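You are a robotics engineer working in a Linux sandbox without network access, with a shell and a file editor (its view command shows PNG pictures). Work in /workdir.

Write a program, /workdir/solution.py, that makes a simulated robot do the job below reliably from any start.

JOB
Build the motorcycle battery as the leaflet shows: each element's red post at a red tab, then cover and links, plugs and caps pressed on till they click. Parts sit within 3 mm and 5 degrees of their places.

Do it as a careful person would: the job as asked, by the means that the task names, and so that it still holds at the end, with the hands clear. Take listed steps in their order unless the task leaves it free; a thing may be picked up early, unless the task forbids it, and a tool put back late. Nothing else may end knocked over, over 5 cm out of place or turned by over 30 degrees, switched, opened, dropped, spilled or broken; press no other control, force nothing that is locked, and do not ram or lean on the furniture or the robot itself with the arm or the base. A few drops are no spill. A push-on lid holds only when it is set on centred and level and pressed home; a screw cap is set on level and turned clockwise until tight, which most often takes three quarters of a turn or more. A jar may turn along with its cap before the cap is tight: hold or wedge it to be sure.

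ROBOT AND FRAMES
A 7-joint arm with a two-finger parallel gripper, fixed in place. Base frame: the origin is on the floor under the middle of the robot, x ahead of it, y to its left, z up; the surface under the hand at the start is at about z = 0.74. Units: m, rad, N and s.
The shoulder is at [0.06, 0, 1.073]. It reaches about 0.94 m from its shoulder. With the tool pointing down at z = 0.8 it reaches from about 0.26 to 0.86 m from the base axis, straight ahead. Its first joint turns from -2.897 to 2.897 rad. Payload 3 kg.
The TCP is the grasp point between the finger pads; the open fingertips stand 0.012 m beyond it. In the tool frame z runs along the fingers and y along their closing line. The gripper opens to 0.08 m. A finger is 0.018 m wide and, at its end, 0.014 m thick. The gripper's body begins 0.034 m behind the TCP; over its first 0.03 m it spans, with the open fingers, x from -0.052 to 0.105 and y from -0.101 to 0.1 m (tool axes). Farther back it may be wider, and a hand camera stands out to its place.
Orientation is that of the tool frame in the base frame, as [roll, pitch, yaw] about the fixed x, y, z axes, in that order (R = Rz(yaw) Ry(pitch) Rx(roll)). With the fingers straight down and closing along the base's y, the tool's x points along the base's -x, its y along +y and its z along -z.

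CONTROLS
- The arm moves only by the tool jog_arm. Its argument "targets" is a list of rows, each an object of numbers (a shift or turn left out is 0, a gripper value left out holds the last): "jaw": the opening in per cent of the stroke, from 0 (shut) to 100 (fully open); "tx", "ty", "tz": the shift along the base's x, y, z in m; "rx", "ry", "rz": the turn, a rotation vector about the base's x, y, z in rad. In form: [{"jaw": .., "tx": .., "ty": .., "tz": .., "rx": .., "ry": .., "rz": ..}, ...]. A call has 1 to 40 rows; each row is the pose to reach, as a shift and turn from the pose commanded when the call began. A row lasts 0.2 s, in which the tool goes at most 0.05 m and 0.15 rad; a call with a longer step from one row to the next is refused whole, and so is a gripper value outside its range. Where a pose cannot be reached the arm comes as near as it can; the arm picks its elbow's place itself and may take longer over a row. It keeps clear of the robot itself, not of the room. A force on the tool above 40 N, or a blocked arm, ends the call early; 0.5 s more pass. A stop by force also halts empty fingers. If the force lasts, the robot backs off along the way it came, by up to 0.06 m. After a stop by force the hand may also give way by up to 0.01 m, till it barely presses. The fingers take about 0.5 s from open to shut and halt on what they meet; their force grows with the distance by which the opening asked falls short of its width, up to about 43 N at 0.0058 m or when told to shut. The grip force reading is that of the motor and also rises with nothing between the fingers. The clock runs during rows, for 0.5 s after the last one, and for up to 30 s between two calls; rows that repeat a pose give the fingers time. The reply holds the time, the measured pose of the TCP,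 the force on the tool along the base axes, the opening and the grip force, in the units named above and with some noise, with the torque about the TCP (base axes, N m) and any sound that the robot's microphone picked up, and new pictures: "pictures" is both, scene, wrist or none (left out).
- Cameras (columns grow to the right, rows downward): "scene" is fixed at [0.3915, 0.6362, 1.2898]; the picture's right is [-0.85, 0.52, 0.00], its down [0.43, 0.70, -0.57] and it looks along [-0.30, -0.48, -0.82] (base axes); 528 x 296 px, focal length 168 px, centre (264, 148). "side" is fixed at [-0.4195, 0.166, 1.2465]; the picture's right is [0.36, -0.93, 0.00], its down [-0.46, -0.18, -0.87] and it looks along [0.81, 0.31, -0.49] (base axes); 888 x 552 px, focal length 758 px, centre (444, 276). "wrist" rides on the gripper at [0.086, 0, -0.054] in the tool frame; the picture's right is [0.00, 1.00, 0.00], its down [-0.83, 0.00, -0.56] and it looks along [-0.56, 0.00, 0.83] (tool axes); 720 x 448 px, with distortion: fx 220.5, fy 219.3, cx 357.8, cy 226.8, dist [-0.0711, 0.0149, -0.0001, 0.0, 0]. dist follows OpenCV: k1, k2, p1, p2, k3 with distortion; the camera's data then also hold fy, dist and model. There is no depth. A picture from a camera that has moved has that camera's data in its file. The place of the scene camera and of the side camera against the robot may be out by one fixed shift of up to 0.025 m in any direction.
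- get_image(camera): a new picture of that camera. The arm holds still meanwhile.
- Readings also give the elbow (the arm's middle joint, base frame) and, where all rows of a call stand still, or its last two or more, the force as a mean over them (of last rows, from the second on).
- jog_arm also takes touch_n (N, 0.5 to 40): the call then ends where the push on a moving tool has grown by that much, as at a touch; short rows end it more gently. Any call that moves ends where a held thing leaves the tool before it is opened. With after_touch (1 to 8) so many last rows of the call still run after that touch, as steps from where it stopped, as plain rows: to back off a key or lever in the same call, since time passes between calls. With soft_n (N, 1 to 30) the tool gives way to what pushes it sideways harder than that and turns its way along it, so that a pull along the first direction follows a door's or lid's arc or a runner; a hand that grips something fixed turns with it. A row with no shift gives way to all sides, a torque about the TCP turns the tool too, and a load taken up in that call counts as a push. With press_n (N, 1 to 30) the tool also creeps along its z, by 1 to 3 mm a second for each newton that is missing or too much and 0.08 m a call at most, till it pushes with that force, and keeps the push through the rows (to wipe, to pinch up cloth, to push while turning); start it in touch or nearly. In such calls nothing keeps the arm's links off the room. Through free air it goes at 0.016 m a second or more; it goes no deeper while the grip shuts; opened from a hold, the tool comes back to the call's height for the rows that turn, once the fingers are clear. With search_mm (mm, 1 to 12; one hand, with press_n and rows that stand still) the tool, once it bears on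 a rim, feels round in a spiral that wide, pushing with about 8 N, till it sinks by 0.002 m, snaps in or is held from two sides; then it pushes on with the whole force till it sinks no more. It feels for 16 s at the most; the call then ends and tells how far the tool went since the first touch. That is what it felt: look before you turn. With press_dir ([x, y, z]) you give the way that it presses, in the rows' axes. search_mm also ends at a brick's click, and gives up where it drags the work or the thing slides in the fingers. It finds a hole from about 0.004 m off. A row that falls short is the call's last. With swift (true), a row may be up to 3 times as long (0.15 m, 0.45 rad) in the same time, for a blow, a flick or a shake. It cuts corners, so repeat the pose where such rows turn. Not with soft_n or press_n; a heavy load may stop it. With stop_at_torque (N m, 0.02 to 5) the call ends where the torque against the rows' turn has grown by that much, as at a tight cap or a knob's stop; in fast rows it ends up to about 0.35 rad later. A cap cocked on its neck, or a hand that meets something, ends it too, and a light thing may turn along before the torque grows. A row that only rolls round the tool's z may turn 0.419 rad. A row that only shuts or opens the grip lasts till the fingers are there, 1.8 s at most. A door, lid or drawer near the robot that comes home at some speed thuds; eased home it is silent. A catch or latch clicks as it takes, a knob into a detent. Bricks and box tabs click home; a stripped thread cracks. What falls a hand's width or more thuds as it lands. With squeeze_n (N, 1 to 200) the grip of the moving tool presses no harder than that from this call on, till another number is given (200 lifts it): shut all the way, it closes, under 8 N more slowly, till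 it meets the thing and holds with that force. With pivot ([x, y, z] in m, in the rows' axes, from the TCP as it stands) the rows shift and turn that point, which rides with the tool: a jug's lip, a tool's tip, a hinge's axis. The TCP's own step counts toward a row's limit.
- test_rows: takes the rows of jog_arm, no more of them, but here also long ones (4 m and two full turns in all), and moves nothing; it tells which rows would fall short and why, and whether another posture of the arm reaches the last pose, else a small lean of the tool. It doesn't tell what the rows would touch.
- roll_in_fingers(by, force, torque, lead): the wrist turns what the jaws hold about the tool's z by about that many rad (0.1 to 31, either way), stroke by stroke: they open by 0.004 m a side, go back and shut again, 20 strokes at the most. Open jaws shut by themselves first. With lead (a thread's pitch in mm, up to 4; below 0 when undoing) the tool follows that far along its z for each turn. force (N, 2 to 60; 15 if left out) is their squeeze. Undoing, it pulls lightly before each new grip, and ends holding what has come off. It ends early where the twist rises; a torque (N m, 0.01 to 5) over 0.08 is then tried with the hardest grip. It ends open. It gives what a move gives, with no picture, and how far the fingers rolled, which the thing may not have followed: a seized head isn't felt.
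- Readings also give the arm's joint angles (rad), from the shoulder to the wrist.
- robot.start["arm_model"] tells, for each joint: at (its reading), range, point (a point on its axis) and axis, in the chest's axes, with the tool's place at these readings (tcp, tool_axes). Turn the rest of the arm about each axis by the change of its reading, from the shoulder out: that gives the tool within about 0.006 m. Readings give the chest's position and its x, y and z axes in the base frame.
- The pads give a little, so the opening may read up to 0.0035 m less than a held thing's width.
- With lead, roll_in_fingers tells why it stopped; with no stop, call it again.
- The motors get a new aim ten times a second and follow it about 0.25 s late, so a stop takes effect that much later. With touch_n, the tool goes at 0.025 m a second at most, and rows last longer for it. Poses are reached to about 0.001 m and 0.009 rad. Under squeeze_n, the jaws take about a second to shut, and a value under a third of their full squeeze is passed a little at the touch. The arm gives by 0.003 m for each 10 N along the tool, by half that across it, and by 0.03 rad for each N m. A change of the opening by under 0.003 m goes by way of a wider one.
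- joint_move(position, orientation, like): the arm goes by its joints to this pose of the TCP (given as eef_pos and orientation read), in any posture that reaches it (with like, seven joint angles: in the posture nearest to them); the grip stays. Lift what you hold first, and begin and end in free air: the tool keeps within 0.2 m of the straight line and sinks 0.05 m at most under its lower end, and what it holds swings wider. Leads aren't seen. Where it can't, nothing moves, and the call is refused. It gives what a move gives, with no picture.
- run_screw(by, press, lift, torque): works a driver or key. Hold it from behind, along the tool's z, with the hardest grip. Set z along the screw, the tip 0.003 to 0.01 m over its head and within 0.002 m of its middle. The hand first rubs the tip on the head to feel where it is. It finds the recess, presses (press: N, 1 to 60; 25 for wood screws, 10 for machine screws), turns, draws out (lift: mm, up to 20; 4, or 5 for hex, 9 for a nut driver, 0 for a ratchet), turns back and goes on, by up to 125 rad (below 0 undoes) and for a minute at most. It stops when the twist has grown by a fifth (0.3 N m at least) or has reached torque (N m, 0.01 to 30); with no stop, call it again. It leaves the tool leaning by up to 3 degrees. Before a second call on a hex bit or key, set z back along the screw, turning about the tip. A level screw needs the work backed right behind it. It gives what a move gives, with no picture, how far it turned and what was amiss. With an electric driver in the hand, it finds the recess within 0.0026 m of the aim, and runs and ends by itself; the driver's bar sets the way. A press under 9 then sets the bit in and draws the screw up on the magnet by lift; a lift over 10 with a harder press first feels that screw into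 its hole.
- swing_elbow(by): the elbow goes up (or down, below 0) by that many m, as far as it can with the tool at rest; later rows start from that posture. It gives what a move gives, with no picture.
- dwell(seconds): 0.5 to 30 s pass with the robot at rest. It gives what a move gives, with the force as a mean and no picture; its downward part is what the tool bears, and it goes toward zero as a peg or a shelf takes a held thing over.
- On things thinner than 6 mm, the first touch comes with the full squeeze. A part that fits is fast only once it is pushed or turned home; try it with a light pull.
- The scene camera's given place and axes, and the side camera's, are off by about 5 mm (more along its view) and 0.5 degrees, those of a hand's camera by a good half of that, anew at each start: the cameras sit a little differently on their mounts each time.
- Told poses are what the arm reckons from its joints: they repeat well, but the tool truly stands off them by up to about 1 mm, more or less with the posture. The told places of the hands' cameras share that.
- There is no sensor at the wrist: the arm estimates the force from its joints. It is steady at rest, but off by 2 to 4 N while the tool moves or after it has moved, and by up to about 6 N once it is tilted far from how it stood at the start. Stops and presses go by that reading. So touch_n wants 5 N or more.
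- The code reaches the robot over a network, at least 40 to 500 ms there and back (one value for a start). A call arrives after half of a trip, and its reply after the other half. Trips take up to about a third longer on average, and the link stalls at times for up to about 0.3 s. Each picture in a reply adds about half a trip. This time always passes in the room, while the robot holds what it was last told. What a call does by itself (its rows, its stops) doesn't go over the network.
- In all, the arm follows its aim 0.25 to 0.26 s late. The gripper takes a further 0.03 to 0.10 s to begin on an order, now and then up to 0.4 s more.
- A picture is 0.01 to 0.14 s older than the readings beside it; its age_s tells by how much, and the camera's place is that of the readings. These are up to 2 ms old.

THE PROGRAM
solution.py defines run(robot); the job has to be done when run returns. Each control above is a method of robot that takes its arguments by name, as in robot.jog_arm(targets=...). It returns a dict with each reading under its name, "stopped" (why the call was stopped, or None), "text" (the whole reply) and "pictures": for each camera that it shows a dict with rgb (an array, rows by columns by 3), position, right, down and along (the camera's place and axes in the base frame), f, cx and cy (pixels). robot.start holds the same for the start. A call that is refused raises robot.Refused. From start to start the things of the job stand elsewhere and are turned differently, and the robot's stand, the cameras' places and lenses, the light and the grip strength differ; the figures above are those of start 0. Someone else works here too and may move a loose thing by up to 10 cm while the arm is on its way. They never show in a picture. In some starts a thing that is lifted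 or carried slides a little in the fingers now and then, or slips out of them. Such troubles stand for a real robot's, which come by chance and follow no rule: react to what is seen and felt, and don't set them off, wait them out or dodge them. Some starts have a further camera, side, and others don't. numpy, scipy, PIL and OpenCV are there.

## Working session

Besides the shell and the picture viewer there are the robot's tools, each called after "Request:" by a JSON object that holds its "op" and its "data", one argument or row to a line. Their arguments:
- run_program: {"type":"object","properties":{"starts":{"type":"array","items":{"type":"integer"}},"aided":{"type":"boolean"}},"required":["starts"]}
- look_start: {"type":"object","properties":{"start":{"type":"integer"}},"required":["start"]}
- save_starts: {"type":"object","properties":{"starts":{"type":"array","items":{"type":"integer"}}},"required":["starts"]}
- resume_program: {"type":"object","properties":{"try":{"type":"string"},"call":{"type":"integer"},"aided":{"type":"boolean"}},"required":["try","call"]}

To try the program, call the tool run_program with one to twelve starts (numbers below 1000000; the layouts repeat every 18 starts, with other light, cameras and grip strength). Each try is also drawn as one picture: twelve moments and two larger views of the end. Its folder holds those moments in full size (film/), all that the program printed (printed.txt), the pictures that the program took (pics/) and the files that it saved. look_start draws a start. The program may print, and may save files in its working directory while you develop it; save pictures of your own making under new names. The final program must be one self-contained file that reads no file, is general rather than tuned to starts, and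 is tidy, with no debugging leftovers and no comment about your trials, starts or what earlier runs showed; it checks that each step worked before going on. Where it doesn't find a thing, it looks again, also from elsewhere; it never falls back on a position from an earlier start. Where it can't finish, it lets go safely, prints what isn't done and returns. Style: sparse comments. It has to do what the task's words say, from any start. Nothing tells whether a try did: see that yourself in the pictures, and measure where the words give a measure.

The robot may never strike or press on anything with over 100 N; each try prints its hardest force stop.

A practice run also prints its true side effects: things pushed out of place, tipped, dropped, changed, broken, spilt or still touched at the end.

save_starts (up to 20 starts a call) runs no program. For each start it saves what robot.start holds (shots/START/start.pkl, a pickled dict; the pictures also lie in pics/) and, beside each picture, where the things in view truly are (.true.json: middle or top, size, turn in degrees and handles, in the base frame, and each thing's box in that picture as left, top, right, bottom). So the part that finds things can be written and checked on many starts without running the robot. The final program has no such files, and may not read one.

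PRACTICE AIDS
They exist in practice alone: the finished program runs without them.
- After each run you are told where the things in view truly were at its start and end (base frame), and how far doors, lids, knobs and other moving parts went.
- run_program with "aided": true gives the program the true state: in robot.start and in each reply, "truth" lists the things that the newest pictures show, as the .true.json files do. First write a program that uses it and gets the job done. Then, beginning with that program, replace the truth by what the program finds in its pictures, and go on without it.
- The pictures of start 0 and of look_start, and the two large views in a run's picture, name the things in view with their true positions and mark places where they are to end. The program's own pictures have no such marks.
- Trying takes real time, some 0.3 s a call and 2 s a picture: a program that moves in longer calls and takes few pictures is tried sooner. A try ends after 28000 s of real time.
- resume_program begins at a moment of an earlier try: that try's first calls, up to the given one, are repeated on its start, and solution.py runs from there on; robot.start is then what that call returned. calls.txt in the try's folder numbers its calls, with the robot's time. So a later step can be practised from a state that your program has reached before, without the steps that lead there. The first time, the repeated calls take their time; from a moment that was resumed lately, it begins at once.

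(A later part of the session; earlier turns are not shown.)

```bash
cd /workdir && cat src/g_job.py
```

```text
# ---------------------------------------------------------------- the job

@dataclass(eq=False)
class Seat:
    """A part's place, in the frame of the case (elements, cover) or of the cover (the rest)."""
    name: str
    kind: Kind
    place: np.ndarray


def leaflet_order():
    seats = [Seat(f"element {i + 1}", ELEMENT, shift(CELLS[i], 0, 12) @ turn("z", 180 * (i % 2)))
             for i in (0, 2, 4, 1, 3, 5)]
    seats.append(Seat("cover", COVER, shift(z=RIM - 6)))
    seats += [Seat(f"link {i + 1}-{i + 2}", LINK, shift(CELLS[i] + 16.5, -POST if i % 2 else POST, 15))
              for i in (0, 2, 4, 1, 3)]
    seats += [Seat(cap.name, cap, shift(CELLS[i], -POST, 15)) for cap, i in ((RED_CAP, 0), (BLUE_CAP, 5))]
    # The end plugs go first: with a neighbour in, there is no room for the fingers beside the caps.
    return seats + [Seat(f"plug {i + 1}", PLUG, shift(CELLS[i], 0, 17.3)) for i in (0, 5, 1, 2, 3, 4)]


OVER_CASE = [shift(x, y, z) @ pointing(heading, tilt) for x, y, z, heading, tilt in
             ((0, 0, 220, 90, -20), (10, 0, 200, 0, 0), (0, 20, 165, 90, 0), (-10, 0, 190, 180, 0))]
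SURVEY = ((-270, -10), (-130, -150), (70, -150), (290, -140), (380, -40), (240, 50))
AROUND_RACK = ((-270, -90), (-270, 70), (-370, -10), (-170, -10), (-60, -130), (-60, 120), (60, 0))
BEHIND_CASE = ((-120, 150), (120, 150))
FEELING = [(0, 0)] + [(radius * np.cos(a), radius * np.sin(a))
                      for radius, angles in ((1.4, (0, 180, 90, 270)), (2.5, (0, 180, 60, 240, 120, 300)))
                      for a in np.radians(angles)]


class Job:
    def __init__(self, robot):
        self.arm = Arm(robot)
        self.mount, self.gain = NOMINAL_MOUNT, np.ones(3)
        self.world = self.planner = None
        self.held = self.origin = self.width = None
        self.filled = []

    # ------------------------------------------------------------ looking

    def view(self, reply=None):
        reply = reply or self.arm.reply
        return View(reply["pictures"]["wrist"], tool_pose(reply), reply["width"], self.mount, self.gain)

    def find_bench(self):
        """Look round for the case, and end over it with all of it in view."""
        arm, start = self.arm, bearing(self.arm.pose[:3, 3])
        lookouts = [turn("z", np.clip(start + swing, -150, 150)) @ shift(520, 0, 1100) @ pointing(0, -10)
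                    for swing in (0, -35, 35, -70, 70, -105, 105)]
        for lookout in [shift(z=max(0, 1100 - arm.pose[2, 3] / MM)) @ arm.pose] + lookouts:
            risen = pose(UP * max(0, lookout[2, 3] - arm.pose[2, 3])) @ arm.pose
            arm.move(risen, lookout, opening=WIDE_OPEN, look=True)
            bench = find_case(self.view())
            for _ in range(3):
                if bench is None or not arm.can_reach(bench @ OVER_CASE[0]):
                    break
                arm.move(bench @ OVER_CASE[0], look=True)
                guess, bench = bench, find_case(self.view())
                if bench is not None and distance(guess, bench) < 20 * MM:
                    return bench
        raise Stuck("the case was not found")

    def get_bearings(self):
        """Find the case, measure how the camera sits on the hand, and map the bench."""
        bench, replies = self.find_bench(), [self.arm.reply]
        for tool in OVER_CASE[1:]:
            self.arm.move(bench @ tool, look=True)
            replies.append(self.arm.reply)
        self.mount, bench, support = calibrate([self.view(reply) for reply in replies[1:]], bench)
        if support < 0.5:
            raise Stuck("the pictures of the case don't agree")
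        self.gain = white_balance(self.view(replies[0]), bench)
        views = [self.view(replies[i]) for i in (0, 1, 3)]
        self.world = World(bench, views)
        self.planner = Planner(self.world, self.arm)
        self.world.observe(views[0])

    def look_from(self, tool):
        self.travel(tool, opening=WIDE_OPEN, look=True)
        view = self.view()
        self.world.observe(view)
        return view

    def look_at(self, point, heading=90, slant=False):
        if self.arm.is_tangled():
            self.arm.untangle()
        tool = self.planner.vantage(point, self.mount, heading, slant)
        return None if tool is None else self.look_from(tool)

    def examine(self, kind, spot, heading=90):
        """Look from three sides at a small part that may lie in any attitude."""
        views = [self.look_at(spot, heading + swing, slant=True) for swing in (0, 120, 240)]
        if any(views):
            self.world.examine(kind, [view for view in views if view], spot)

    def survey(self, heading=90, until=lambda: False):
        for x, y in SURVEY:
            if not until():
                self.look_at(carry(self.world.bench, np.array([x, y, 0]) * MM), heading)

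    def loose(self, kind):
        """The loose parts of a kind; looks for them, from several sides, if none is known."""
        for heading in (90, 20, 160):
            self.world.upset |= not self.world.of_kind(kind)
            self.survey(heading, until=lambda: self.world.of_kind(kind))
            if kind.cue and not self.world.of_kind(kind):
                self.find_small(kind, self.world.bench[:3, 3], heading)
        if not self.world.of_kind(kind):
            raise Stuck(f"no {kind.name} was found")
        return self.world.of_kind(kind)

    # ------------------------------------------------------------ moving parts

    def load(self):
        """Points on the held part, in tool axes."""
        if self.held is None:
            return np.zeros((0, 3))
        corners = self.held.kind.shape.hull / MM
        return carry(self.held.pose, box_skin(corners.min(0), corners.max(0), 12) * MM)

    def travel(self, goal, **options):
        try:
            self.pass_over(goal, **options)
        except FellShort:
            self.arm.untangle()
            self.pass_over(goal, **options)

    def pass_over(self, goal, **options):
        """Go up, over everything on the way, and straight down to the goal."""
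        here, terrain = self.arm.pose, Terrain(self.world)
        way = np.array([here] + between(here, goal, 10 * MM, 0.06))
        floor = max(self.world.unmapped, 130 * MM * (self.held is None and self.world.missing(ELEMENT)))
        height = max(np.max(way[:, 2, 3] + terrain.lift(way, self.load(), floor)), here[2, 3], goal[2, 3])
        over = pose(UP * (height - goal[2, 3])) @ goal
        self.arm.rise_to(height)
        self.arm.move(*([over, goal] if height > goal[2, 3] + 2 * MM else [goal]), **options)

    def has_grip(self):
        return abs(self.arm.width / MM + 0.5 - self.width) < 2.5

    def sight(self, seat):
        """Go over a part that suits the seat and find it afresh from there; gives the move to make with it."""
        kind, target = seat.kind, self.target(seat)
        headings = iter((90, 20, 160))
        for _ in range(8):
            if self.arm.is_tangled():
                self.arm.untangle()
            move = self.planner.plan(self.loose(kind), target)
            if move is None:
                heading = next(headings, None)
                if heading is None:
                    break
                self.survey(heading)
                for thing in self.world.of_kind(kind):
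                    self.look_at(thing.middle, heading)
                continue
            hover = shift(z=60 if kind is ELEMENT else 80) @ move.pick
            hover[2, 3] += max(0, Terrain(self.world).lift([hover], self.load())[0])
            expected = move.thing.middle
            view = self.look_from(hover)
            seen = [other for other in self.world.of_kind(kind)
                    if view in other.views and np.linalg.norm(other.middle - expected) < 15 * MM]
            if not seen:
                if move.thing in self.world.loose:
                    self.world.loose.remove(move.thing)
                view = self.look_at(expected)
                seen = [other for other in self.world.of_kind(kind)
                        if view in other.views and np.linalg.norm(other.middle - expected) < 5 * MM]
            move = seen and self.planner.plan(seen, target)
            if move:
                return move
        raise Trouble(f"no way was found to take the {kind.name}")

    def haul(self, move):
        arm = self.arm
        self.travel(shift(z=25) @ move.pick, opening=move.width)
        if arm.lower(42 * MM, 9, 1.5 * MM) and abs(arm.pose[2, 3] - move.pick[2, 3]) < 6 * MM:
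            end = pose(move.place[:3, 3] - move.pick[:3, 3]) @ arm.pose
            arm.send([arm.pose] * 3 + between(arm.pose, end, 4 * MM), press_dir=[0, 0, -1],
                     press_n=14 if move.thing.kind is COVER else 24)
            move.thing.pose = pose((arm.pose - move.pick)[:3, 3] * [1, 1, 0]) @ move.thing.pose
            move.thing.views = []
        arm.send([shift(z=15) @ arm.pose])
        self.look_at(move.thing.middle)

    def take(self, move):
        arm, thing = self.arm, move.thing
        self.planner.failed.append(move.pick)
        # The way in is as upright as the pads allow.
        up = unit(UP - move.pick[:3, 1] * move.pick[2, 1])
        up /= up[2]
        start = pose(22 * MM * up) @ move.pick
        if angle_between(arm.pose, start) > 15 or np.linalg.norm((arm.pose - start)[:2, 3]) > 15 * MM:
            self.travel(shift(z=38) @ start, opening=move.width + OPEN_TO_TAKE)
        arm.settle(start, opening=move.width + OPEN_TO_TAKE)
        arm.lower(arm.pose[2, 3] - move.pick[2, 3], 9, 4 * MM, up)
        if arm.pose[2, 3] - move.pick[2, 3] > 3 * MM:
            raise Trouble(f"the fingers met something on the way down to the {thing.kind.name}")
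        arm.grip(0)
        self.width = max(arm.width / MM, 7) if move.way == "pinch" else move.width
        if not self.has_grip():
            arm.grip(move.width + OPEN_TO_TAKE)
            raise Trouble(f"the fingers didn't close on the {thing.kind.name} as they should")
        self.planner.failed.pop()
        self.world.loose.remove(thing)
        self.held, self.origin = Thing(thing.kind, inverse(move.pick) @ thing.pose), thing.pose

    def measure_grip(self, view):
        """Find how the part sits in the fingers, where it may have slid or tipped."""
        shape, needed, pivot = self.held.kind.shape, self.held.kind.needed, view.tool
        expected = pivot @ self.held.pose
        spread = (1.5, 0.5, 1.5, 0.5, 2, 0.5 if len(self.held.kind.spins) < 3 else 0)
        best = fit([view], shape, expected, spread, pivot=pivot)
        for x, z, tip in grid((0, -4, 4), (0, 4, 8), (0, -8, 8, -16, 16)):
            if best[1] < needed + 0.2:
                guess = pivot @ shift(x, 0, z) @ turn("y", tip) @ self.held.pose
                best = max(best, fit([view], shape, guess, spread, pivot=pivot, reaches=(6, 4, 2.5, 1.5)),
                           key=lambda result: result[1] - angle_between(result[0], expected) / 50)
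        if best[1] < needed - 0.03 or not self.has_grip():
            raise Trouble(f"the {self.held.kind.name} is not in the fingers as it should be")
        self.held.pose = inverse(pivot) @ best[0]

    def stand_up(self, slip):
        """Turn the fallen element that is held up onto its foot, and stand it in the rack."""
        arm, held = self.arm, self.held
        shares = np.linspace(0, 1, 3 + int(tilt_of(self.origin) / 5))[1:]
        steps = [righting(self.origin, arm.pose, slip, share) for share in shares]
        arm.send([tool for _, tool in steps], touch_n=20)
        self.origin, tool = steps[-1]
        held.pose = inverse(tool) @ self.origin @ shift(z=-3)
        if not self.has_grip():
            self.let_go()
            raise Trouble("the element left the fingers")
        arm.move(shift(z=25) @ tool, stride=15 * MM)
        self.origin = self.planner.free_pocket(held.pose)
        self.set_down(self.origin)

    def target(self, seat):
        return (self.world.cover.pose if seat.kind.cue else self.world.case) @ seat.place

    def locate_battery(self, view, held=()):
        """Measure the case, or the cover once it is on, anew from this posture of the arm."""
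        world = self.world
        shape, T = world.cover.body if world.cover else (CASE, world.case)
        blockers = [thing.body for thing in world.built + world.loose if thing is not world.cover] + list(held)
        T, support, count = fit([view], shape, T, (1.5, 1.5, 1, 0, 0, 0.5), blockers)
        if support > 0.45 and count > 60:
            if world.cover:
                world.cover.pose = T
            else:
                world.case = T

    def take_aim(self, seat, seated):
        """The tool pose that seats the held part, from one picture of both the part and its place.

        seated is the pose that the part is to have, seen from its seat.
        """
        kind = seat.kind
        goal = self.target(seat) @ seated @ inverse(self.held.pose)
        ahead = unit(-goal[:3, 0] * [1, 1, 0]) * {ELEMENT: 45, COVER: 110}.get(kind, 0) * MM
        sighting = pose(ahead + UP * (kind.entry + 20) * MM) @ goal
        sighting[2, 3] += max(0, Terrain(self.world).lift([sighting], self.load())[0])
        self.travel(sighting, look=True)
        view = self.view()
        self.measure_grip(view)
        self.locate_battery(view, [(kind.shape, view.tool @ self.held.pose)])
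        return self.target(seat) @ seated @ inverse(self.held.pose)

    def set_in(self, seat, move):
        """Lower the held part into its seat, feeling round for it if it lands on an edge."""
        kind, arm = seat.kind, self.arm
        seated = inverse(self.target(seat)) @ move.place @ self.held.pose
        stride = {ELEMENT: 5, COVER: 2.5}.get(kind, 1.5) * MM
        for x, y in FEELING:
            goal = self.take_aim(seat, seated)
            aside = unit(goal[:3, 0] * [1, 1, 0]) * x + unit(goal[:3, 1] * [1, 1, 0]) * y
            above = pose((aside + UP * (kind.entry + 4)) * MM) @ goal
            arm.settle(above)
            touched = arm.lower(arm.pose[2, 3] - goal[2, 3] + 9 * MM, 8, stride)
            if not self.has_grip():
                raise Trouble(f"the {kind.name} left the fingers")
            if touched and arm.pose[2, 3] - goal[2, 3] < 3 * MM and (not kind.clicks or self.press_home()):
                return
            arm.move(pose(UP * (above[2, 3] - arm.pose[2, 3])) @ arm.pose, stride=15 * MM)
        raise Trouble(f"{seat.name} doesn't go into its place")

    def press_home(self):
        for force in (8, 14, 22):
            if not self.arm.heard("snap"):
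                self.arm.lower(18 * MM, force, 1 * MM)
        return self.arm.heard("snap")

    def let_go(self):
        thing, self.held = Thing(self.held.kind, self.arm.pose @ self.held.pose), None
        self.arm.grip((self.width if self.has_grip() else self.arm.width / MM) + OPEN_TO_LEAVE)
        self.arm.move(shift(z=30) @ self.arm.pose, stride=20 * MM)
        return thing

    def set_down(self, resting, measure=True):
        """Stand or lay the held part on the table."""
        arm = self.arm
        height = 60 if measure or self.held.kind.cue else 130
        self.travel(shift(z=height) @ resting @ inverse(self.held.pose), look=measure)
        if measure:
            self.measure_grip(self.view())
            arm.settle(shift(z=16 if self.held.kind.cue else 35) @ resting @ inverse(self.held.pose))
        level = (resting @ inverse(self.held.pose))[2, 3]
        # A touch that comes early is tried once more, as it may have been noise.
        for _ in range(2):
            if arm.pose[2, 3] > level + 4 * MM:
                arm.lower(arm.pose[2, 3] - level + 8 * MM, 6, (1.5 if measure else 3) * MM)
        thing = self.let_go()
        self.world.loose.append(thing)
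        if thing.kind.cue and not measure:
            self.examine(thing.kind, thing.middle)
        else:
            self.look_at(thing.middle)

    def shows_seated(self, view, seat, thing):
        """Whether the view shows the part in its place."""
        self.locate_battery(view, [thing.body])
        blockers = [(CASE, self.world.case)] * (seat.kind is ELEMENT)
        blockers += [other.body for other in self.world.built if other.kind is not COVER and other is not thing]
        spread = (2, 2, 0, 0, 0, 2) if len(seat.kind.spins) < 3 else (2, 2, 0, 0, 0, 0)
        T, support, _ = fit([view], seat.kind.shape, self.target(seat), spread, blockers)
        # What has clicked needs less proof, and a cap hardly shows against its ring.
        needed = seat.kind.needed + (-0.05 if seat.kind.clicks else 0.05)
        if support > needed and distance(T, self.target(seat)) < 3 * MM:
            thing.pose = T
            return True
        return False

    def fill(self, seat):
        for _ in range(7):
            move = self.sight(seat)
            if move.way == "haul":
                self.haul(move)
                continue
            self.take(move)
            if move.way == "seat":
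                break
            if move.way == "righting":
                self.stand_up(move.slip)
            else:
                self.set_down(move.place @ self.held.pose, measure=move.way == "stopover")
        else:
            raise Trouble(f"the {seat.kind.name} could not be got into a good grip")
        self.set_in(seat, move)
        thing = self.let_go()
        self.arm.move(shift(z=55) @ self.arm.pose, opening=WIDE_OPEN, look=True)
        self.world.built.append(thing)
        views = itertools.chain([self.view()], (self.look_at(thing.middle, heading) for heading in (20, 160, 90)))
        if not any(view and self.shows_seated(view, seat, thing) for view in views):
            self.world.built.remove(thing)
            raise Trouble(f"{seat.name} is not seen in its place")
        self.filled.append(seat)
        if seat.kind is COVER:
            self.world.cover = thing

    def press_loosened(self):
        """If a cap or plug was heard to come loose, press on each until all have clicked again."""
        arm, pressed = self.arm, [thing for thing in self.world.built if thing.kind.clicks]
        for thing in sorted(pressed, key=lambda thing: distance(thing.pose, arm.pose)):
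            if arm.clicked < len(pressed):
                top = thing.pose @ shift(z=thing.kind.shape.hull[:, 2].max() / MM + 12)
                above = pose(top[:3, 3] + 8 * MM * UP) @ pointing(bearing(self.world.bench[:3, 1]))
                self.travel(shift(z=25) @ above, opening=0)
                arm.settle(above)
                self.press_home()
                arm.move(shift(z=40) @ arm.pose)
        return arm.clicked >= len(pressed)

    def recover(self, seat):
        """Put down what is held, or look for what was dropped or missed."""
        self.world.upset = True
        spot = np.r_[self.arm.pose[:2, 3], TABLE]
        if self.put_back():
            return
        if seat.kind.cue:
            self.find_small(seat.kind, spot)
        else:
            self.find_large(seat, spot)

    def put_back(self):
        """Take a part that is still in the fingers back to where it was; tells whether there was one."""
        if self.held is not None:
            self.arm.grip(0)
            if self.arm.width > 5 * MM:
                self.set_down(self.origin, measure=False)
                return True
        self.held = None
        return False

    def find_small(self, kind, spot, heading=90):
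        """Look for a small part, first near a spot, then on the battery and all over the bench."""
        world, examined = self.world, []
        points = [carry(world.bench, np.array([x, y, 0]) * MM) for x, y in SURVEY + BEHIND_CASE]
        for point in [spot, world.bench[:3, 3]] + sorted(points, key=lambda point: np.linalg.norm(point - spot)):
            view = self.look_at(point + UP * RIM * MM * world.over_case(point), heading)
            places = world.doubtful_spots(kind, spot)
            if view and world.missing(kind):
                places += world.strange_spots(view, kind)[:2]
            for place in places:
                if all(np.linalg.norm(place - other) > 20 * MM for other in examined):
                    examined.append(place)
                    self.examine(kind, place, heading)
                    if not world.missing(kind):
                        break
            if not world.missing(kind):
                break

    def find_large(self, seat, spot):
        """Look for a dropped part and any that it took along; from high up at first, as it may stand on the case."""
        world, kind, low = self.world, seat.kind, self.world.unmapped
        around = [carry(world.bench, np.array([x, y, 0]) * MM) for x, y in (AROUND_RACK if kind is ELEMENT else SURVEY)]
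        around.sort(key=lambda point: np.linalg.norm(point - spot))
        looks = [(spot, heading, 0.24) for heading in (90, 160, 20) if world.over_case(spot, 90)]
        looks += [(point, heading, low) for heading in (90, 160, 20) for point in [spot] + around]
        try:
            for point, heading, world.unmapped in looks:
                view, in_cell = self.look_at(point, heading), Thing(kind, self.target(seat))
                if view and kind is ELEMENT and world.over_case(point) and world.missing(kind) \
                        and self.shows_seated(view, seat, in_cell):
                    world.built.append(in_cell)
                    self.filled.append(seat)
                if not world.missing(kind):
                    break
        finally:
            world.unmapped = low

    def build(self, seats):
        self.get_bearings()
        self.survey()
        for seat in seats:
            for attempt in range(8):
                try:
                    if attempt:
                        self.recover(seat)
                    if seat not in self.filled:
                        self.fill(seat)
                    break
                except Trouble as trouble:
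                    print(f"{seat.name}: {trouble}")
            else:
                raise Stuck(f"{seat.name} could not be set in")
        if not self.press_loosened():
            raise Stuck("a cap or plug has come loose")

    def withdraw(self):
        """Put down what is held and take the hand clear."""
        try:
            self.put_back()
            self.arm.rise_to(TABLE + 0.25)
        except Trouble as trouble:
            print(f"the hand could not be taken clear: {trouble}")


def run(robot):
    job, seats = Job(robot), leaflet_order()
    try:
        job.build(seats)
        print("the battery is built")
    except (Trouble, Stuck) as reason:
        print(f"stopped: {reason}")
        print("not done:", ", ".join(seat.name for seat in seats if seat not in job.filled) or "the last check")
    job.withdraw()
```

```bash
cd /workdir && cat src/d_world.py
```

```text
# ---------------------------------------------------------------- what stands where

SIGHT_RANGE = 0.4


@dataclass(eq=False)
class Thing:
    kind: Kind
    pose: np.ndarray
    views: list = field(default_factory=list)
    perched: bool = False  # a small part that doesn't lie flat on the table

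    @property
    def body(self):
        return self.kind.shape, self.pose

    @property
    def middle(self):
        return carry(self.pose, self.kind.shape.middle)

    def overlaps(self, other):
        if np.linalg.norm(self.middle - other.middle) > self.kind.shape.radius + other.kind.shape.radius:
            return False
        points = carry(inverse(other.pose) @ self.pose, self.kind.shape.points)
        return other.kind.shape.clearance(points).min() < -4 * MM


def find_case(view):
    """The bench frame, from the pattern of the red tabs on the case; None if the view doesn't show it."""
    tabs = TABS * MM @ [1, 1j]
    spots = view.on_level(view.blobs("red", 4), TABLE + (RIM - 4) * MM)[:, :2] @ [1, 1j]
    guesses = []
    for a, b in itertools.permutations(spots, 2):
        for first in (0, 2) if abs(abs(b - a) - 66 * MM) < 8 * MM else ():
            expected = a + (tabs - tabs[first]) * (b - a) / abs(b - a)
            nearest = spots[np.abs(expected[:, None] - spots).argmin(1)]
            met = np.abs(nearest - expected) < 14 * MM
            if met.sum() >= 4:
                along = np.sum((nearest[met] - nearest[met].mean()) * np.conj(tabs[met] - tabs[met].mean()))
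                along /= abs(along)
                guesses.append((met.sum(), np.mean(nearest[met] - tabs[met] * along), along))
    fits = []
    for _, middle, along in sorted(guesses, key=lambda guess: -guess[0])[:12]:
        along *= np.sign((middle * np.conj(along)).imag)
        guess = pose((middle.real, middle.imag, TABLE), UP * np.angle(along))
        bench, support, count = fit([view], CASE, guess, (8, 8, 3, 0, 0, 3), reaches=(6, 4, 2.5, 1.5))
        if support > 0.55 and count > 250:
            fits.append((support, pose(UP * (TABLE - bench[2, 3])) @ bench))
    return max(fits, key=lambda result: result[0], default=(0, None))[1]


def white_balance(view, bench):
    spots = carry(bench, grid(range(-150, 400, 10), range(-200, 100, 10), [0]) * MM)
    spots = spots[~view.hidden(spots, [(CASE, bench)])]
    return TABLE_COLOUR / np.median(view.sample(view.project(spots)[None])[0], 0)


def calibrate(views, bench):
    """The camera's true mount and the bench frame, from views of the empty case with the tool turned many ways."""
    mount_spread, bench_spread = in_si((3, 3, 3, 0.4, 0.4, 0.4)), in_si((8, 8, 0, 0, 0, 2))

    def solved(x):
        return nudge(NOMINAL_MOUNT, x[:6] * mount_spread), nudge(bench, x[6:] * bench_spread)

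    def scene(x):
        mount, frame = solved(x)
        return [(view.mounted(mount), CASE, frame, []) for view in views]

    x, support, _ = adjust(scene, 12, (12, 9, 6, 4, 3, 2, 1.5, 1.5))
    return (*solved(x), support)


def element_probes():
    """Points on and by an element with their normals, and how much it counts if they look red or bluish."""
    red = np.vstack([grid([-9, 9], [-POST - 5, -POST + 5], [88]), grid([0], [-POST], [96, 102, 108])])
    groups = [(red, 0 * UP, (2, 0)), (red * [1, -1, 1], 0 * UP, (-1, 1)),
              (grid([0], (-POST - 15, -POST + 15, POST - 15, POST + 15), (100, 110)), 0 * UP, (-1, 0)),
              (grid([0], [-42, -12, 0, 12, 42], [82]), UP, (-0.5, 1)),
              (grid([0], range(-40, 41, 20), [0]), -UP, (-0.5, 1))]
    for side in (-1, 1):
        frame = np.vstack([grid([side * 10], (-46.5, 46.5), range(4, 80, 12)),
                           grid([side * 10], (-40, -13, 0, 13, 40), (-0.5, 80.5))])
        inside = np.vstack([grid([side * 11.5], (-36, 36), (10, 30, 50, 70)),
                            grid([side * 11.5], (-12, 12), (10, 40, 70))])
        groups += [(grid([0], [side * 46], range(10, 80, 15)), (0, side, 0), (-0.5, 1)),
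                   (frame, (side, 0, 0), (0, 1)), (inside, (side, 0, 0), (-1, -2))]
    return [np.vstack([np.broadcast_to(group[i], (len(group[0]), len(group[i]) if i else 3)) for group in groups])
            for i in range(3)]


def evolve(x, score, spreads):
    """A few good ones, bred from the best of many guesses; score(x, coarseness) rates them."""
    random = np.random.default_rng(0)
    x = x[np.argsort(-score(x, 1.15))[:40]]
    for coarseness in np.geomspace(1, 0.15, 8):
        tries = x[:, None] + coarseness * random.normal(size=(len(x), 60, 6)) * spreads
        scores = score(tries.reshape(-1, 6), coarseness).reshape(len(x), -1)
        x = np.take_along_axis(tries, np.argsort(-scores)[:, :6, None], 1).mean(1)
        x = x[np.argsort(-scores.max(1))[:max(6, len(x) * 3 // 4)]]
    return x


def leaning(x):
    """Poses at the origin that are spun by x[:, 2] and then leant by the rotation vectors x[:, :2]."""
    poses = np.tile(np.eye(4), (len(x), 1, 1))
    poses[:, :3, :3] = (Rotation.from_rotvec(x[:, :3] * [1, 1, 0]) * Rotation.from_rotvec(x[:, :3] * UP)).as_matrix()
    return poses


def fallen_guesses(view, pixel, levels):
    """Poses of an element, in any attitude and resting on one of the levels (mm), whose red post is at a pixel."""
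    points, normals, shown = element_probes()
    r, g, b = np.moveaxis(cv2.GaussianBlur(view.rgb, (0, 0), 0.8), -1, 0)
    blue = (b - r) / (r + g + b + 30)
    bluish = np.maximum(cv2.morphologyEx(blue, cv2.MORPH_TOPHAT, np.ones((9, 9))) / 0.02 - 0.4, blue / 0.02 + 2)
    maps = np.clip(np.dstack([view.coloured("red"), bluish]), 0, 1).astype(np.float32)
    maps[..., 1] *= 1 - cv2.dilate(maps[..., 0], np.ones((3, 3)))
    strap = np.array([0, -POST, 95]) * MM
    extremes = np.vstack([ELEMENT.shape.corners[0], ELEMENT.shape.corners[4][24]]) - strap

    def placed(x):
        poses = leaning(x)
        height = np.maximum(x[:, 3], 0) * MM - carry(poses, extremes)[..., 2].min(1)
        poses[:, :3, 3] = view.on_level(pixel + x[:, 4:], TABLE + height[:, None]) - poses[:, :3, :3] @ strap
        return poses

    def score(x, coarseness):
        blur = 0.7 + 2 * coarseness
        poses, blurred = placed(x), cv2.GaussianBlur(cv2.dilate(maps, np.ones((1 + int(blur),) * 2)), (0, 0), blur)
        probes = carry(poses, points * MM)
        facing = np.sum(unit(view.eye - probes) * (normals @ np.swapaxes(poses[:, :3, :3], 1, 2)), -1)
        column, row = np.moveaxis(np.clip(view.project(probes) + 0.5, 0, view.size - 1).astype(int), -1, 0)
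        visible = np.where(normals.any(1), np.clip(4 * facing, 0, 1), 1)
        return np.sum(np.sum(blurred[row, column] * shown, -1) * visible, 1)

    x = grid(*[np.linspace(-1.8, 1.8, 17)] * 2, np.arange(24) * np.pi / 12, levels, [0], [0])
    return placed(evolve(x[np.linalg.norm(x[:, :2], axis=1) < 1.95], score, [0.12, 0.12, 0.12, 8, 4, 4]))


def fit_large(view, kind, guesses, blockers, reaches):
    """The best fit of an element or the cover from several guesses; a level pose is preferred if it fits as well."""
    def fitted(T):
        shape = FALLEN_ELEMENT if kind is ELEMENT and tilt_of(T) > 25 else kind.shape
        return fit([view], shape, T, (4, 4, 3, 3, 3, 4), blockers, reaches)

    def merit(result):
        return result[1] * min(result[2], 120)

    T, support, count = max(map(fitted, guesses), key=merit)
    if tilt_of(T) > 4 and 0.35 < support < 0.9:
        # The many straight edges of a fallen part can hold the fit a little off its true pose.
        fits = [fitted(pose(way * 3 * MM) @ T) for way in np.vstack([np.eye(3), -np.eye(3)])]
        T, support, count = max(fits + [(T, support, count)], key=merit)
    if tilt_of(T) < (50 if kind is ELEMENT else 4):
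        levels = TABLE + np.array([0, 5] if kind is ELEMENT else [0]) * MM
        z, top = levels[np.abs(levels - T[2, 3]).argmin()], 0.8 * kind.shape.hull.max(0) * UP
        z = T[2, 3] if T[2, 3] > z + 5 * MM and tilt_of(T) < 4 else z
        level = pose(view.on_level(view.project(carry(T, top)), z + top[2]) - top) @ turn("z", bearing(T[:3, 0]))
        upright = fit([view], kind.shape, level, (3, 3, 0, 0, 0, 2), blockers)
        if upright[1] > support - 0.1:
            return upright
    return T, support, count


def end_for_end(views, kind, T, blockers):
    """A part's pose, reversed if it is a cap and the views clearly show that its mouth is at the other end."""
    if kind not in (RED_CAP, BLUE_CAP):
        return T
    reverse = T @ shift(z=26) @ turn("x", 180)
    (_, here, count), (_, there, _) = (fit(views, CAP_MOUTH, P, (0.5, 0.5, 0.5, 0, 0, 0), blockers, (2, 1.5))
                                       for P in (T, reverse))
    return reverse if there > 0.85 or count > 15 and here < 0.35 else T


class World:
    """The bench with its fixtures, the loose parts on it and the parts that are built in."""

    def __init__(self, bench, views):
        self.bench, self.case, self.cover = bench, bench, None
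        self.loose, self.built, self.holes = [], [], []
        self.unmapped = 30 * MM  # the height that things not yet seen may reach
        self.upset = False  # whether parts may have fallen
        self.fixtures = [(CASE, bench), (NEST, bench), (NEXT_STATION, bench)]
        self.front_edge, self.tape = self.find_front_edge(views[0]), self.find_tape(views)
        self.find_fixture(views, LEAFLET, range(-300, 400, 12), range(120, 340, 4), np.arange(-30, 31, 1.5))
        strip = self.find_fixture(views, STRIP, range(-200, 400, 4), range(-220, -80, 3), (-3, 0, 3))
        if strip is not None:
            self.holes = [strip @ shift(x, 0, STRIP_TOP - 8.7) for x in STRIP_HOLES]

    def find_front_edge(self, view):
        ys = np.arange(-400, -160, 2)
        pixels = view.project(carry(self.bench, grid(ys, np.arange(-100, 300, 10), [0])[:, [1, 0, 2]] * MM))
        pixels = pixels.reshape(len(ys), -1, 2)
        level = cue_level("yellow", view.sample(pixels)) - cue_level("yellow", TABLE_COLOUR)
        other = np.mean(view.inside(pixels) & (np.abs(level) > 0.3), 1) > 0.5
        return ys[other].max(initial=ys[0])

    def find_tape(self, views):
        """The x of the yellow line that runs across the bench."""
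        xs, ys = np.arange(300, 540, 2), np.arange(-220, 100, 10)
        points = carry(self.bench, grid(xs, ys, [0]) * MM)
        yellow = np.zeros(len(points))
        for view in views:
            column, row = np.clip(view.project(points) + 0.5, 0, view.size - 1).astype(int).T
            yellow += view.coloured("yellow")[row, column] & ~view.hidden(points, self.fixtures[:2])
        yellow = np.convolve(yellow.reshape(len(xs), -1).sum(1), np.ones(7), "same")
        return xs[yellow.argmax()] if yellow.max() > 50 else np.inf

    def find_fixture(self, views, shape, xs, ys, yaws):
        poses = np.repeat([self.bench @ turn("z", yaw) for yaw in yaws], len(xs) * len(ys), 0)
        poses[:, :3, 3] = np.tile(carry(self.bench, grid(xs, ys, [0]) * MM), (len(yaws), 1))
        guess = sweep(views, shape, poses, self.fixtures)
        T, support, _ = fit(views, shape, guess, (8, 8, 0, 0, 0, 2), self.fixtures, (6, 4, 2.5, 2))
        if support < 0.3:
            return None
        self.fixtures.append((shape, T))
        return T

    def bodies(self, but=()):
        return self.fixtures + [thing.body for thing in self.loose + self.built if thing not in but]

    def blockers(self, but=None):
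        """All bodies but the small parts on the table."""
        things = self.built + [thing for thing in self.loose if thing.perched or not thing.kind.cue]
        return self.fixtures + [thing.body for thing in things if thing is not but]

    def over_case(self, point, margin=10):
        return CASE.clearance(carry(inverse(self.case), point[None]) * [1, 1, 0])[0] < margin * MM

    def of_kind(self, kind):
        return [thing for thing in self.loose if thing.kind is kind]

    def on_bench(self, points, beyond=0):
        x, y, _ = np.moveaxis(carry(inverse(self.bench), points) / MM, -1, 0)
        return (x > -430 - beyond) & (x < 540) & (y > self.front_edge + 4 - beyond) & (y < 400)

    def observe(self, view, held=()):
        """Bring the loose parts up to date with what the view shows."""
        self.follow_large(view, list(held))
        self.loose = [thing for thing in self.loose if not thing.perched or self.follow_edges(view, thing) is not False]
        for kind in SMALL_KINDS:
            self.follow_small(view, kind, self.blockers() + list(held))

    def follow_large(self, view, held):
        for thing in self.of_kind(ELEMENT) + self.of_kind(COVER):
            if np.linalg.norm(thing.middle - view.eye) < SIGHT_RANGE:
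                guesses = [thing.pose]
                if thing.views and tilt_of(thing.pose) > 4:
                    # One picture tells little of how far off a fallen part is.
                    ray = unit(thing.middle - thing.views[0].eye) * MM
                    guesses = [pose(ray * depth) @ thing.pose for depth in range(-15, 20, 5)]
                T, support, count = fit_large(view, thing.kind, guesses, self.blockers(thing) + held, (4, 2.5, 1.5))
                if count > 100 and support > 0.6:
                    thing.pose, thing.views = T, [view]
                    self.note_pocket(thing)
                elif count > 80 and support < 0.5:
                    self.loose.remove(thing)
        for kind, guesses, needed in self.large_guesses(view, held):
            T, support, count = fit_large(view, kind, guesses, self.blockers() + held, (8, 6, 4, 2.5, 1.5))
            new = Thing(kind, T, [view])
            gaps = [np.linalg.norm(new.middle - old.middle) for old in self.loose + self.built if old.kind is kind]
            if support > needed and count > 120 and min(gaps, default=np.inf) > 20 * MM:
                self.loose = [old for old in self.loose
                              if kind.shape.clearance(carry(inverse(T), old.middle)) > 3 * MM] + [new]
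                self.note_pocket(new)

    def note_pocket(self, thing):
        """An element that stands level, just above the table, shows where a pocket of the rack is."""
        T = thing.pose
        if thing.kind is ELEMENT and T[2, 2] > 0.9999 and abs(T[2, 3] - TABLE - 5 * MM) < MM:
            others = [(shape, P) for shape, P in self.fixtures if shape is not POCKET or distance(T, P) > 30 * MM]
            self.fixtures = others + [(POCKET, T)]

    def missing(self, kind):
        return kind.count > sum(thing.kind is kind for thing in self.loose + self.built)

    def large_guesses(self, view, held):
        """Poses of the cover and of elements that would account for red and blue patches not yet explained."""
        def unexplained(pixels, height):
            spots = view.on_level(pixels, TABLE + height * MM)
            spots = spots[self.on_bench(spots, 50) & (np.linalg.norm(spots - view.eye, axis=1) < SIGHT_RANGE + 0.15)]
            return spots[~view.hidden(spots, self.blockers() + held, 5 * MM)]

        for height in (15, 35, RIM + 20) if self.upset else [15]:
            for red, blue in itertools.product(*(unexplained(view.blobs(cue, 20), height) for cue in ("red", "blue"))):
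                if self.missing(COVER) and abs(np.linalg.norm(blue - red) - 165 * MM) < 10 * MM:
                    yield COVER, [pose((red + blue) / 2) @ turn("z", bearing(blue - red)) @ shift(0, POST, -15)], 0.55
        for pixel in view.blobs("red", 120)[:, None]:
            for strap in unexplained(pixel, 97) if self.missing(ELEMENT) else ():
                yaws = bearing(self.bench[:3, 0]) + np.arange(4) * 90
                yield ELEMENT, [pose(strap) @ turn("z", yaw) @ shift(0, POST, -92) for yaw in yaws], 0.65
        if not (self.upset and self.missing(ELEMENT)):
            return
        red = [(RED_TABS, self.case)]
        red += [(RED_POST, thing.pose) if thing.kind is ELEMENT else thing.body
                for thing in self.loose + self.built if thing.kind in (ELEMENT, COVER, RED_CAP)]
        for pixel in view.blobs("red", 40, but=red + held):
            levels = [10, 40] if len(unexplained(pixel[None], 40)) else []
            if any(self.over_case(view.on_level(pixel, TABLE + height * MM), 40) for height in (130, 170, 210)):
                levels += [RIM - 40, RIM + 5]
            if levels and self.missing(ELEMENT):
                yield ELEMENT, fallen_guesses(view, pixel, levels), 0.62

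    def colour_mask(self, view, cue, blockers):
        """1 where the view shows the colour on the table, -1 where it doesn't, 0 where it can't tell."""
        height, beyond = (0, 0) if cue == "grey" else (STRIP_TOP + 3, 30)
        if height not in view.masks:
            view.masks[height] = table_in_sight(view, blockers, height, lambda points: self.on_bench(points, beyond) & (
                np.linalg.norm(points - view.eye, axis=1) < SIGHT_RANGE + 0.05))
        mask = np.where(view.coloured(cue), 1, -1).astype(np.float32) * view.masks[height]
        if cue == "yellow":
            pixels = np.argwhere(mask > 0)
            x = carry(inverse(self.bench), view.on_level(pixels[:, ::-1], TABLE))[:, 0] / MM
            mask[tuple(pixels[np.abs(x - self.tape) < 11].T)] = 0
        if cue == "grey":
            mask[(mask < 0) & (cv2.dilate(view.coloured("yellow").astype(np.uint8), np.ones((5, 5))) > 0)] = -0.3
        return mask

    def follow_small(self, view, kind, blockers):
        mask = view.masks[kind.cue] = self.colour_mask(view, kind.cue, blockers)
        known, seen = [thing for thing in self.of_kind(kind) if not thing.perched], []
        left = mask.copy()
        patches = cv2.morphologyEx((mask > 0).astype(np.uint8), cv2.MORPH_CLOSE, np.ones((5, 5)))
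        _, labels, stats, _ = cv2.connectedComponentsWithStats(patches)
        for label in np.flatnonzero(stats[:, cv2.CC_STAT_AREA] >= 50)[1:]:
            for _ in range(6):
                pixels = np.argwhere((labels == label) & (left > 0))[:, ::-1]
                thing = self.recognise(view, kind, left, pixels, blockers) if len(pixels) >= 50 else None
                if thing is None or any(np.linalg.norm(thing.middle - other.middle) < 15 * MM for other in seen):
                    break
                seen.append(thing)
                template, low = view.silhouette(*thing.body, bores=False)
                left[window(np.abs(template), -low, view.size) > 0] = 0
        for thing in known:
            replaced = any(np.linalg.norm(thing.middle - new.middle) < 15 * MM for new in seen)
            if replaced or not self.follow_edges(view, thing) and self.match(view, *thing.body, left) < -0.4:
                self.loose.remove(thing)
        self.loose = [old for old in self.loose
                      if old.perched or not old.kind.cue or not any(old.overlaps(new) for new in seen)] + seen

    def match(self, view, shape, T, mask, slack=0):
        """From 1, where the view shows just this silhouette, through 0, where it can't tell, to -1."""
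        if not view.inside(view.project(carry(T, shape.middle))):
            return 0.0
        template, low = view.silhouette(shape, T)
        scores = likeness(window(mask, low - slack, np.array(template.shape[::-1]) + 2 * slack), template)
        return np.max(scores - 0.012 * np.hypot(*np.indices(scores.shape) - slack))

    def best_rest(self, view, kind, rests, mask, pixel, slack):
        """The rest pose and place, within slack pixels of one pixel, whose silhouette fits the mask best."""
        middle = kind.shape.middle
        height = TABLE + carry(rests[0], middle)[2]
        spot = pose(np.r_[view.on_level(pixel, height)[:2], TABLE])
        best = -np.inf, None, None
        for rest in rests:
            template, low = view.silhouette(kind.shape, spot @ rest)
            scores = likeness(window(mask, low - slack, np.array(template.shape[::-1]) + 2 * slack), template)
            if scores.max() > best[0]:
                best = scores.max(), rest, pixel + np.unravel_index(scores.argmax(), scores.shape)[::-1] - slack
        score, rest, pixel = best
        return score, pose(np.r_[view.on_level(pixel, height)[:2], TABLE]) @ rest, pixel

    def recognise(self, view, kind, mask, pixels, blockers):
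        """The part that accounts best for some of the pixels of a patch, if there is one."""
        own = np.minimum(mask, 0)
        own[pixels[:, 1], pixels[:, 0]] = 1
        slack = np.ptp(pixels, axis=0) // 2 + 2
        pixel = (pixels.min(0) + pixels.max(0)) / 2
        if slack.max() > 100:
            return None
        score, T, pixel = self.best_rest(view, kind, kind.rests[0][::2], own, pixel, slack)
        if score < 0.05 or np.linalg.norm(T[:3, 3] - view.eye) > SIGHT_RANGE:
            return None
        guesses = [self.best_rest(view, kind, rests, own, pixel, 12)[1] for rests in kind.rests]
        # Seen along its length, a lying part looks much the same from either end.
        reverse = [rest for rest in kind.rests[2] if rest[:3, 2] @ guesses[2][:3, 2] < -0.9]
        guesses.append(self.best_rest(view, kind, reverse, own, pixel, 12)[1])
        if kind is PLUG:
            guesses[:2] = [hole for hole in self.holes if distance(hole, guesses[0]) < 15 * MM] or guesses[:2]
        nearby = [thing for thing in self.of_kind(kind) if not thing.perched and distance(thing.pose, T) < 35 * MM]
        earlier = list(dict.fromkeys(old for thing in nearby for old in thing.views))
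        options = []
        for guess in guesses:
            yaw = 8 if abs(guess[2, 2]) < 0.5 or kind is LINK else 0
            T, support, _ = fit([view], kind.shape, guess, (2, 2, 0, 0, 0, yaw), blockers, (3, 2, 1.5))
            scores = [self.match(old, kind.shape, T, old.masks[kind.cue], 8) for old in earlier]
            score = self.match(view, kind.shape, T, view.masks[kind.cue])
            merit = score + 0.5 * support + (np.mean(np.maximum(scores, 0)) if scores else 0) + 0.1 * (T[2, 2] > 0.5)
            if score > 0.2 and support > kind.needed and score + support - kind.needed > 0.5:
                options.append((merit, T, [old for old, s in zip(earlier, scores) if s > 0.3]))
        if not options:
            return None
        _, T, views = max(options, key=lambda option: option[0])
        return Thing(kind, end_for_end([view], kind, T, blockers), views[:2] + views[2:][-1:] + [view])

    # ------------------------------------------------------------ small parts that have fallen onto something

    def clearance(self, points):
        gaps = [shape.clearance(carry(inverse(T), points)) for shape, T in self.bodies()]
        return np.min(gaps + [points[..., 2] - TABLE], 0)

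    def strange_colour(self, view, kind):
        """Where the view shows a kind's colour and no known thing accounts for it."""
        known = [thing.body for thing in self.loose + self.built if thing.kind is kind]
        known += [(shape, T) for shape, T in self.fixtures if shape in (LEAFLET, NEXT_STATION)]
        if kind is RED_CAP:
            known += [(RED_TABS, self.case)]
        if kind in (RED_CAP, LINK):
            known += [(POST_TIP, thing.pose @ shift(y=POST if kind is LINK else -POST))
                      for thing in self.built if thing.kind is ELEMENT]
        if kind in (RED_CAP, BLUE_CAP):
            known += [(TERMINAL_MARK, self.cover.pose @ shift(CELLS[0 if kind is RED_CAP else -1]))]
        mask = view.coloured("bright grey" if kind is LINK else kind.cue)
        pixels = np.argwhere(mask)
        points = view.on_level(pixels[:, ::-1], TABLE)
        on_cover = view.hidden(points, [self.cover.body], 2 * MM)
        explained = view.hidden(points, known, 1.2 * MM) | ~self.on_bench(points, 10) & ~on_cover
        if kind is PLUG:
            explained |= np.abs(carry(inverse(self.bench), points)[:, 0] / MM - self.tape) < 11
        if kind is LINK:
            neutral = [(shape, T) for shape, T in self.fixtures if shape in (NEST, STRIP)]
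            on_case, on_neutral = (view.hidden(points, bodies, 2 * MM) for bodies in ([(CASE, self.case)], neutral))
            explained |= (on_cover | on_neutral) & ~view.coloured("lead")[tuple(pixels.T)] | on_case & ~on_cover
        mask[tuple(pixels[explained].T)] = False
        return mask

    def strange_spots(self, view, kind):
        """Where the view shows patches of a kind's colour that nothing known accounts for, the largest first."""
        patches = cv2.morphologyEx(self.strange_colour(view, kind).astype(np.uint8), cv2.MORPH_OPEN, np.ones((4, 4)))
        patches = cv2.morphologyEx(patches, cv2.MORPH_CLOSE, np.ones((9, 9)))
        _, _, stats, middles = cv2.connectedComponentsWithStats(patches)
        spots = []
        for area, pixel in zip(stats[1:, cv2.CC_STAT_AREA], middles[1:]):
            ray = view.on_level(pixel, TABLE + np.arange(150, 0, -3)[:, None] * MM)
            spot = ray[np.argmax(self.clearance(ray) < 12 * MM)]
            reach = np.linalg.norm(spot - view.eye)
            area *= (reach / view.focal[0] / MM) ** 2
            if area > 120 and reach < SIGHT_RANGE and self.on_bench(spot, -5):
                spots.append((area, spot))
        return [spot for _, spot in sorted(spots, key=lambda patch: -patch[0])]

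    def search_pose(self, kind, views, spot):
        """The pose, in any attitude, at which a part near a spot fits the edges in several views best."""
        shape = kind.shape
        others = [thing.body for thing in self.loose + self.built
                  if thing.kind.cue and np.linalg.norm(thing.middle - spot) < 0.1]
        maps = [edge_maps(view, kind.cue, others) for view in views]
        gaps = self.clearance(spot + grid(*[range(-60, 61, 3)] * 3) * MM).reshape(41, 41, 41) / MM

        def edges(x, offsets, blur):
            turns = leaning(x)[:, :3, :3]
            return sum(edge_score(view, images, shape, spot, turns, offsets, blur) for view, images in zip(views, maps))

        def score(x, coarseness):
            cells = (carry(leaning(x), kind.filling) / MM + x[:, None, 3:] + 60) / 3
            sunk = np.minimum(map_coordinates(gaps, np.moveaxis(cells, -1, 0), order=1) + 1, 0).mean(1)
            return edges(x, x[:, None, 3:], 0.8 + 1.5 * coarseness)[:, 0] + 3 * sunk - np.sum((x[:, 3:] / 35) ** 2, 1)

        turns = grid(*[np.linspace(-3.1, 3.1, 23)] * 2, np.arange(11 if kind is LINK else 1) * np.pi / 11)
        turns, offsets = turns[np.linalg.norm(turns[:, :2], axis=1) < 3.15], grid(*[range(-24, 25, 4)] * 3)
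        off_rest = np.abs(self.clearance(spot + offsets * MM) - 11 * MM)
        offsets = offsets[off_rest < off_rest.min() + 7 * MM]
        scores = edges(turns, offsets[None], 2.1)
        x = np.r_[np.c_[turns, offsets[scores.argmax(1)]], np.c_[turns[scores.argmax(0)], offsets]]
        x = evolve(x, score, [0.15, 0.15, 0.15, 2, 2, 2])
        guesses = [pose(spot + offset * MM) @ T @ pose(-shape.middle) for T, offset in zip(leaning(x), x[:, 3:])]
        fits = [fit(views, shape, T, (2, 2, 2, 8, 8, 8), self.bodies(), (3, 2, 1.5)) for T in guesses]
        return max(fits, key=lambda result: result[1] * min(result[2], 200))

    def examine(self, kind, views, spot):
        """Take note of the part that several views show near a spot."""
        before = self.loose
        self.loose = [thing for thing in before
                      if thing.kind is not kind or np.linalg.norm(thing.middle - spot) > 22 * MM]
        T, support, count = self.search_pose(kind, views, spot)
        if support < 0.6 or count < 60:
            self.loose = before
            return
        rests = [pose(np.r_[carry(T, kind.shape.middle)[:2], TABLE]) @ rest for group in kind.rests for rest in group]
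        on_table = any(distance(rest, T) < 3 * MM and rest[:3, 2] @ T[:3, 2] > 0.985 for rest in rests)
        self.loose.append(Thing(kind, end_for_end(views, kind, T, self.bodies()), views, not on_table))

    def follow_edges(self, view, thing):
        """Find a known small part again by its edges alone: True, False, or None if the view can't tell."""
        if np.linalg.norm(thing.middle - view.eye) > 0.25:
            return None
        spread = (1, 1, 0.5, 2, 2, 2) if thing.perched else (1.5, 1.5, 0, 0, 0, 3)
        T, support, count = fit([view], *thing.body, spread, self.blockers(thing))
        if count > 30 and support > thing.kind.needed + (-0.05 if thing.perched else 0.15):
            thing.pose, thing.views = T, [view]
            return True
        return False if count > 50 and support < thing.kind.needed - 0.15 else None

    def doubtful_spots(self, kind, around):
        """Where parts near a place were seen toppled, or so close to other things that they may be lying on them."""
        def doubtful(thing):
            gap = min(shape.clearance(carry(inverse(T), thing.middle)) for shape, T in self.blockers())
            return gap < 25 * MM or kind is LINK and tilt_of(thing.pose) > 10

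        return [thing.middle for thing in self.of_kind(kind)
                if not thing.perched and np.linalg.norm((thing.middle - around)[:2]) < 70 * MM and doubtful(thing)]
```

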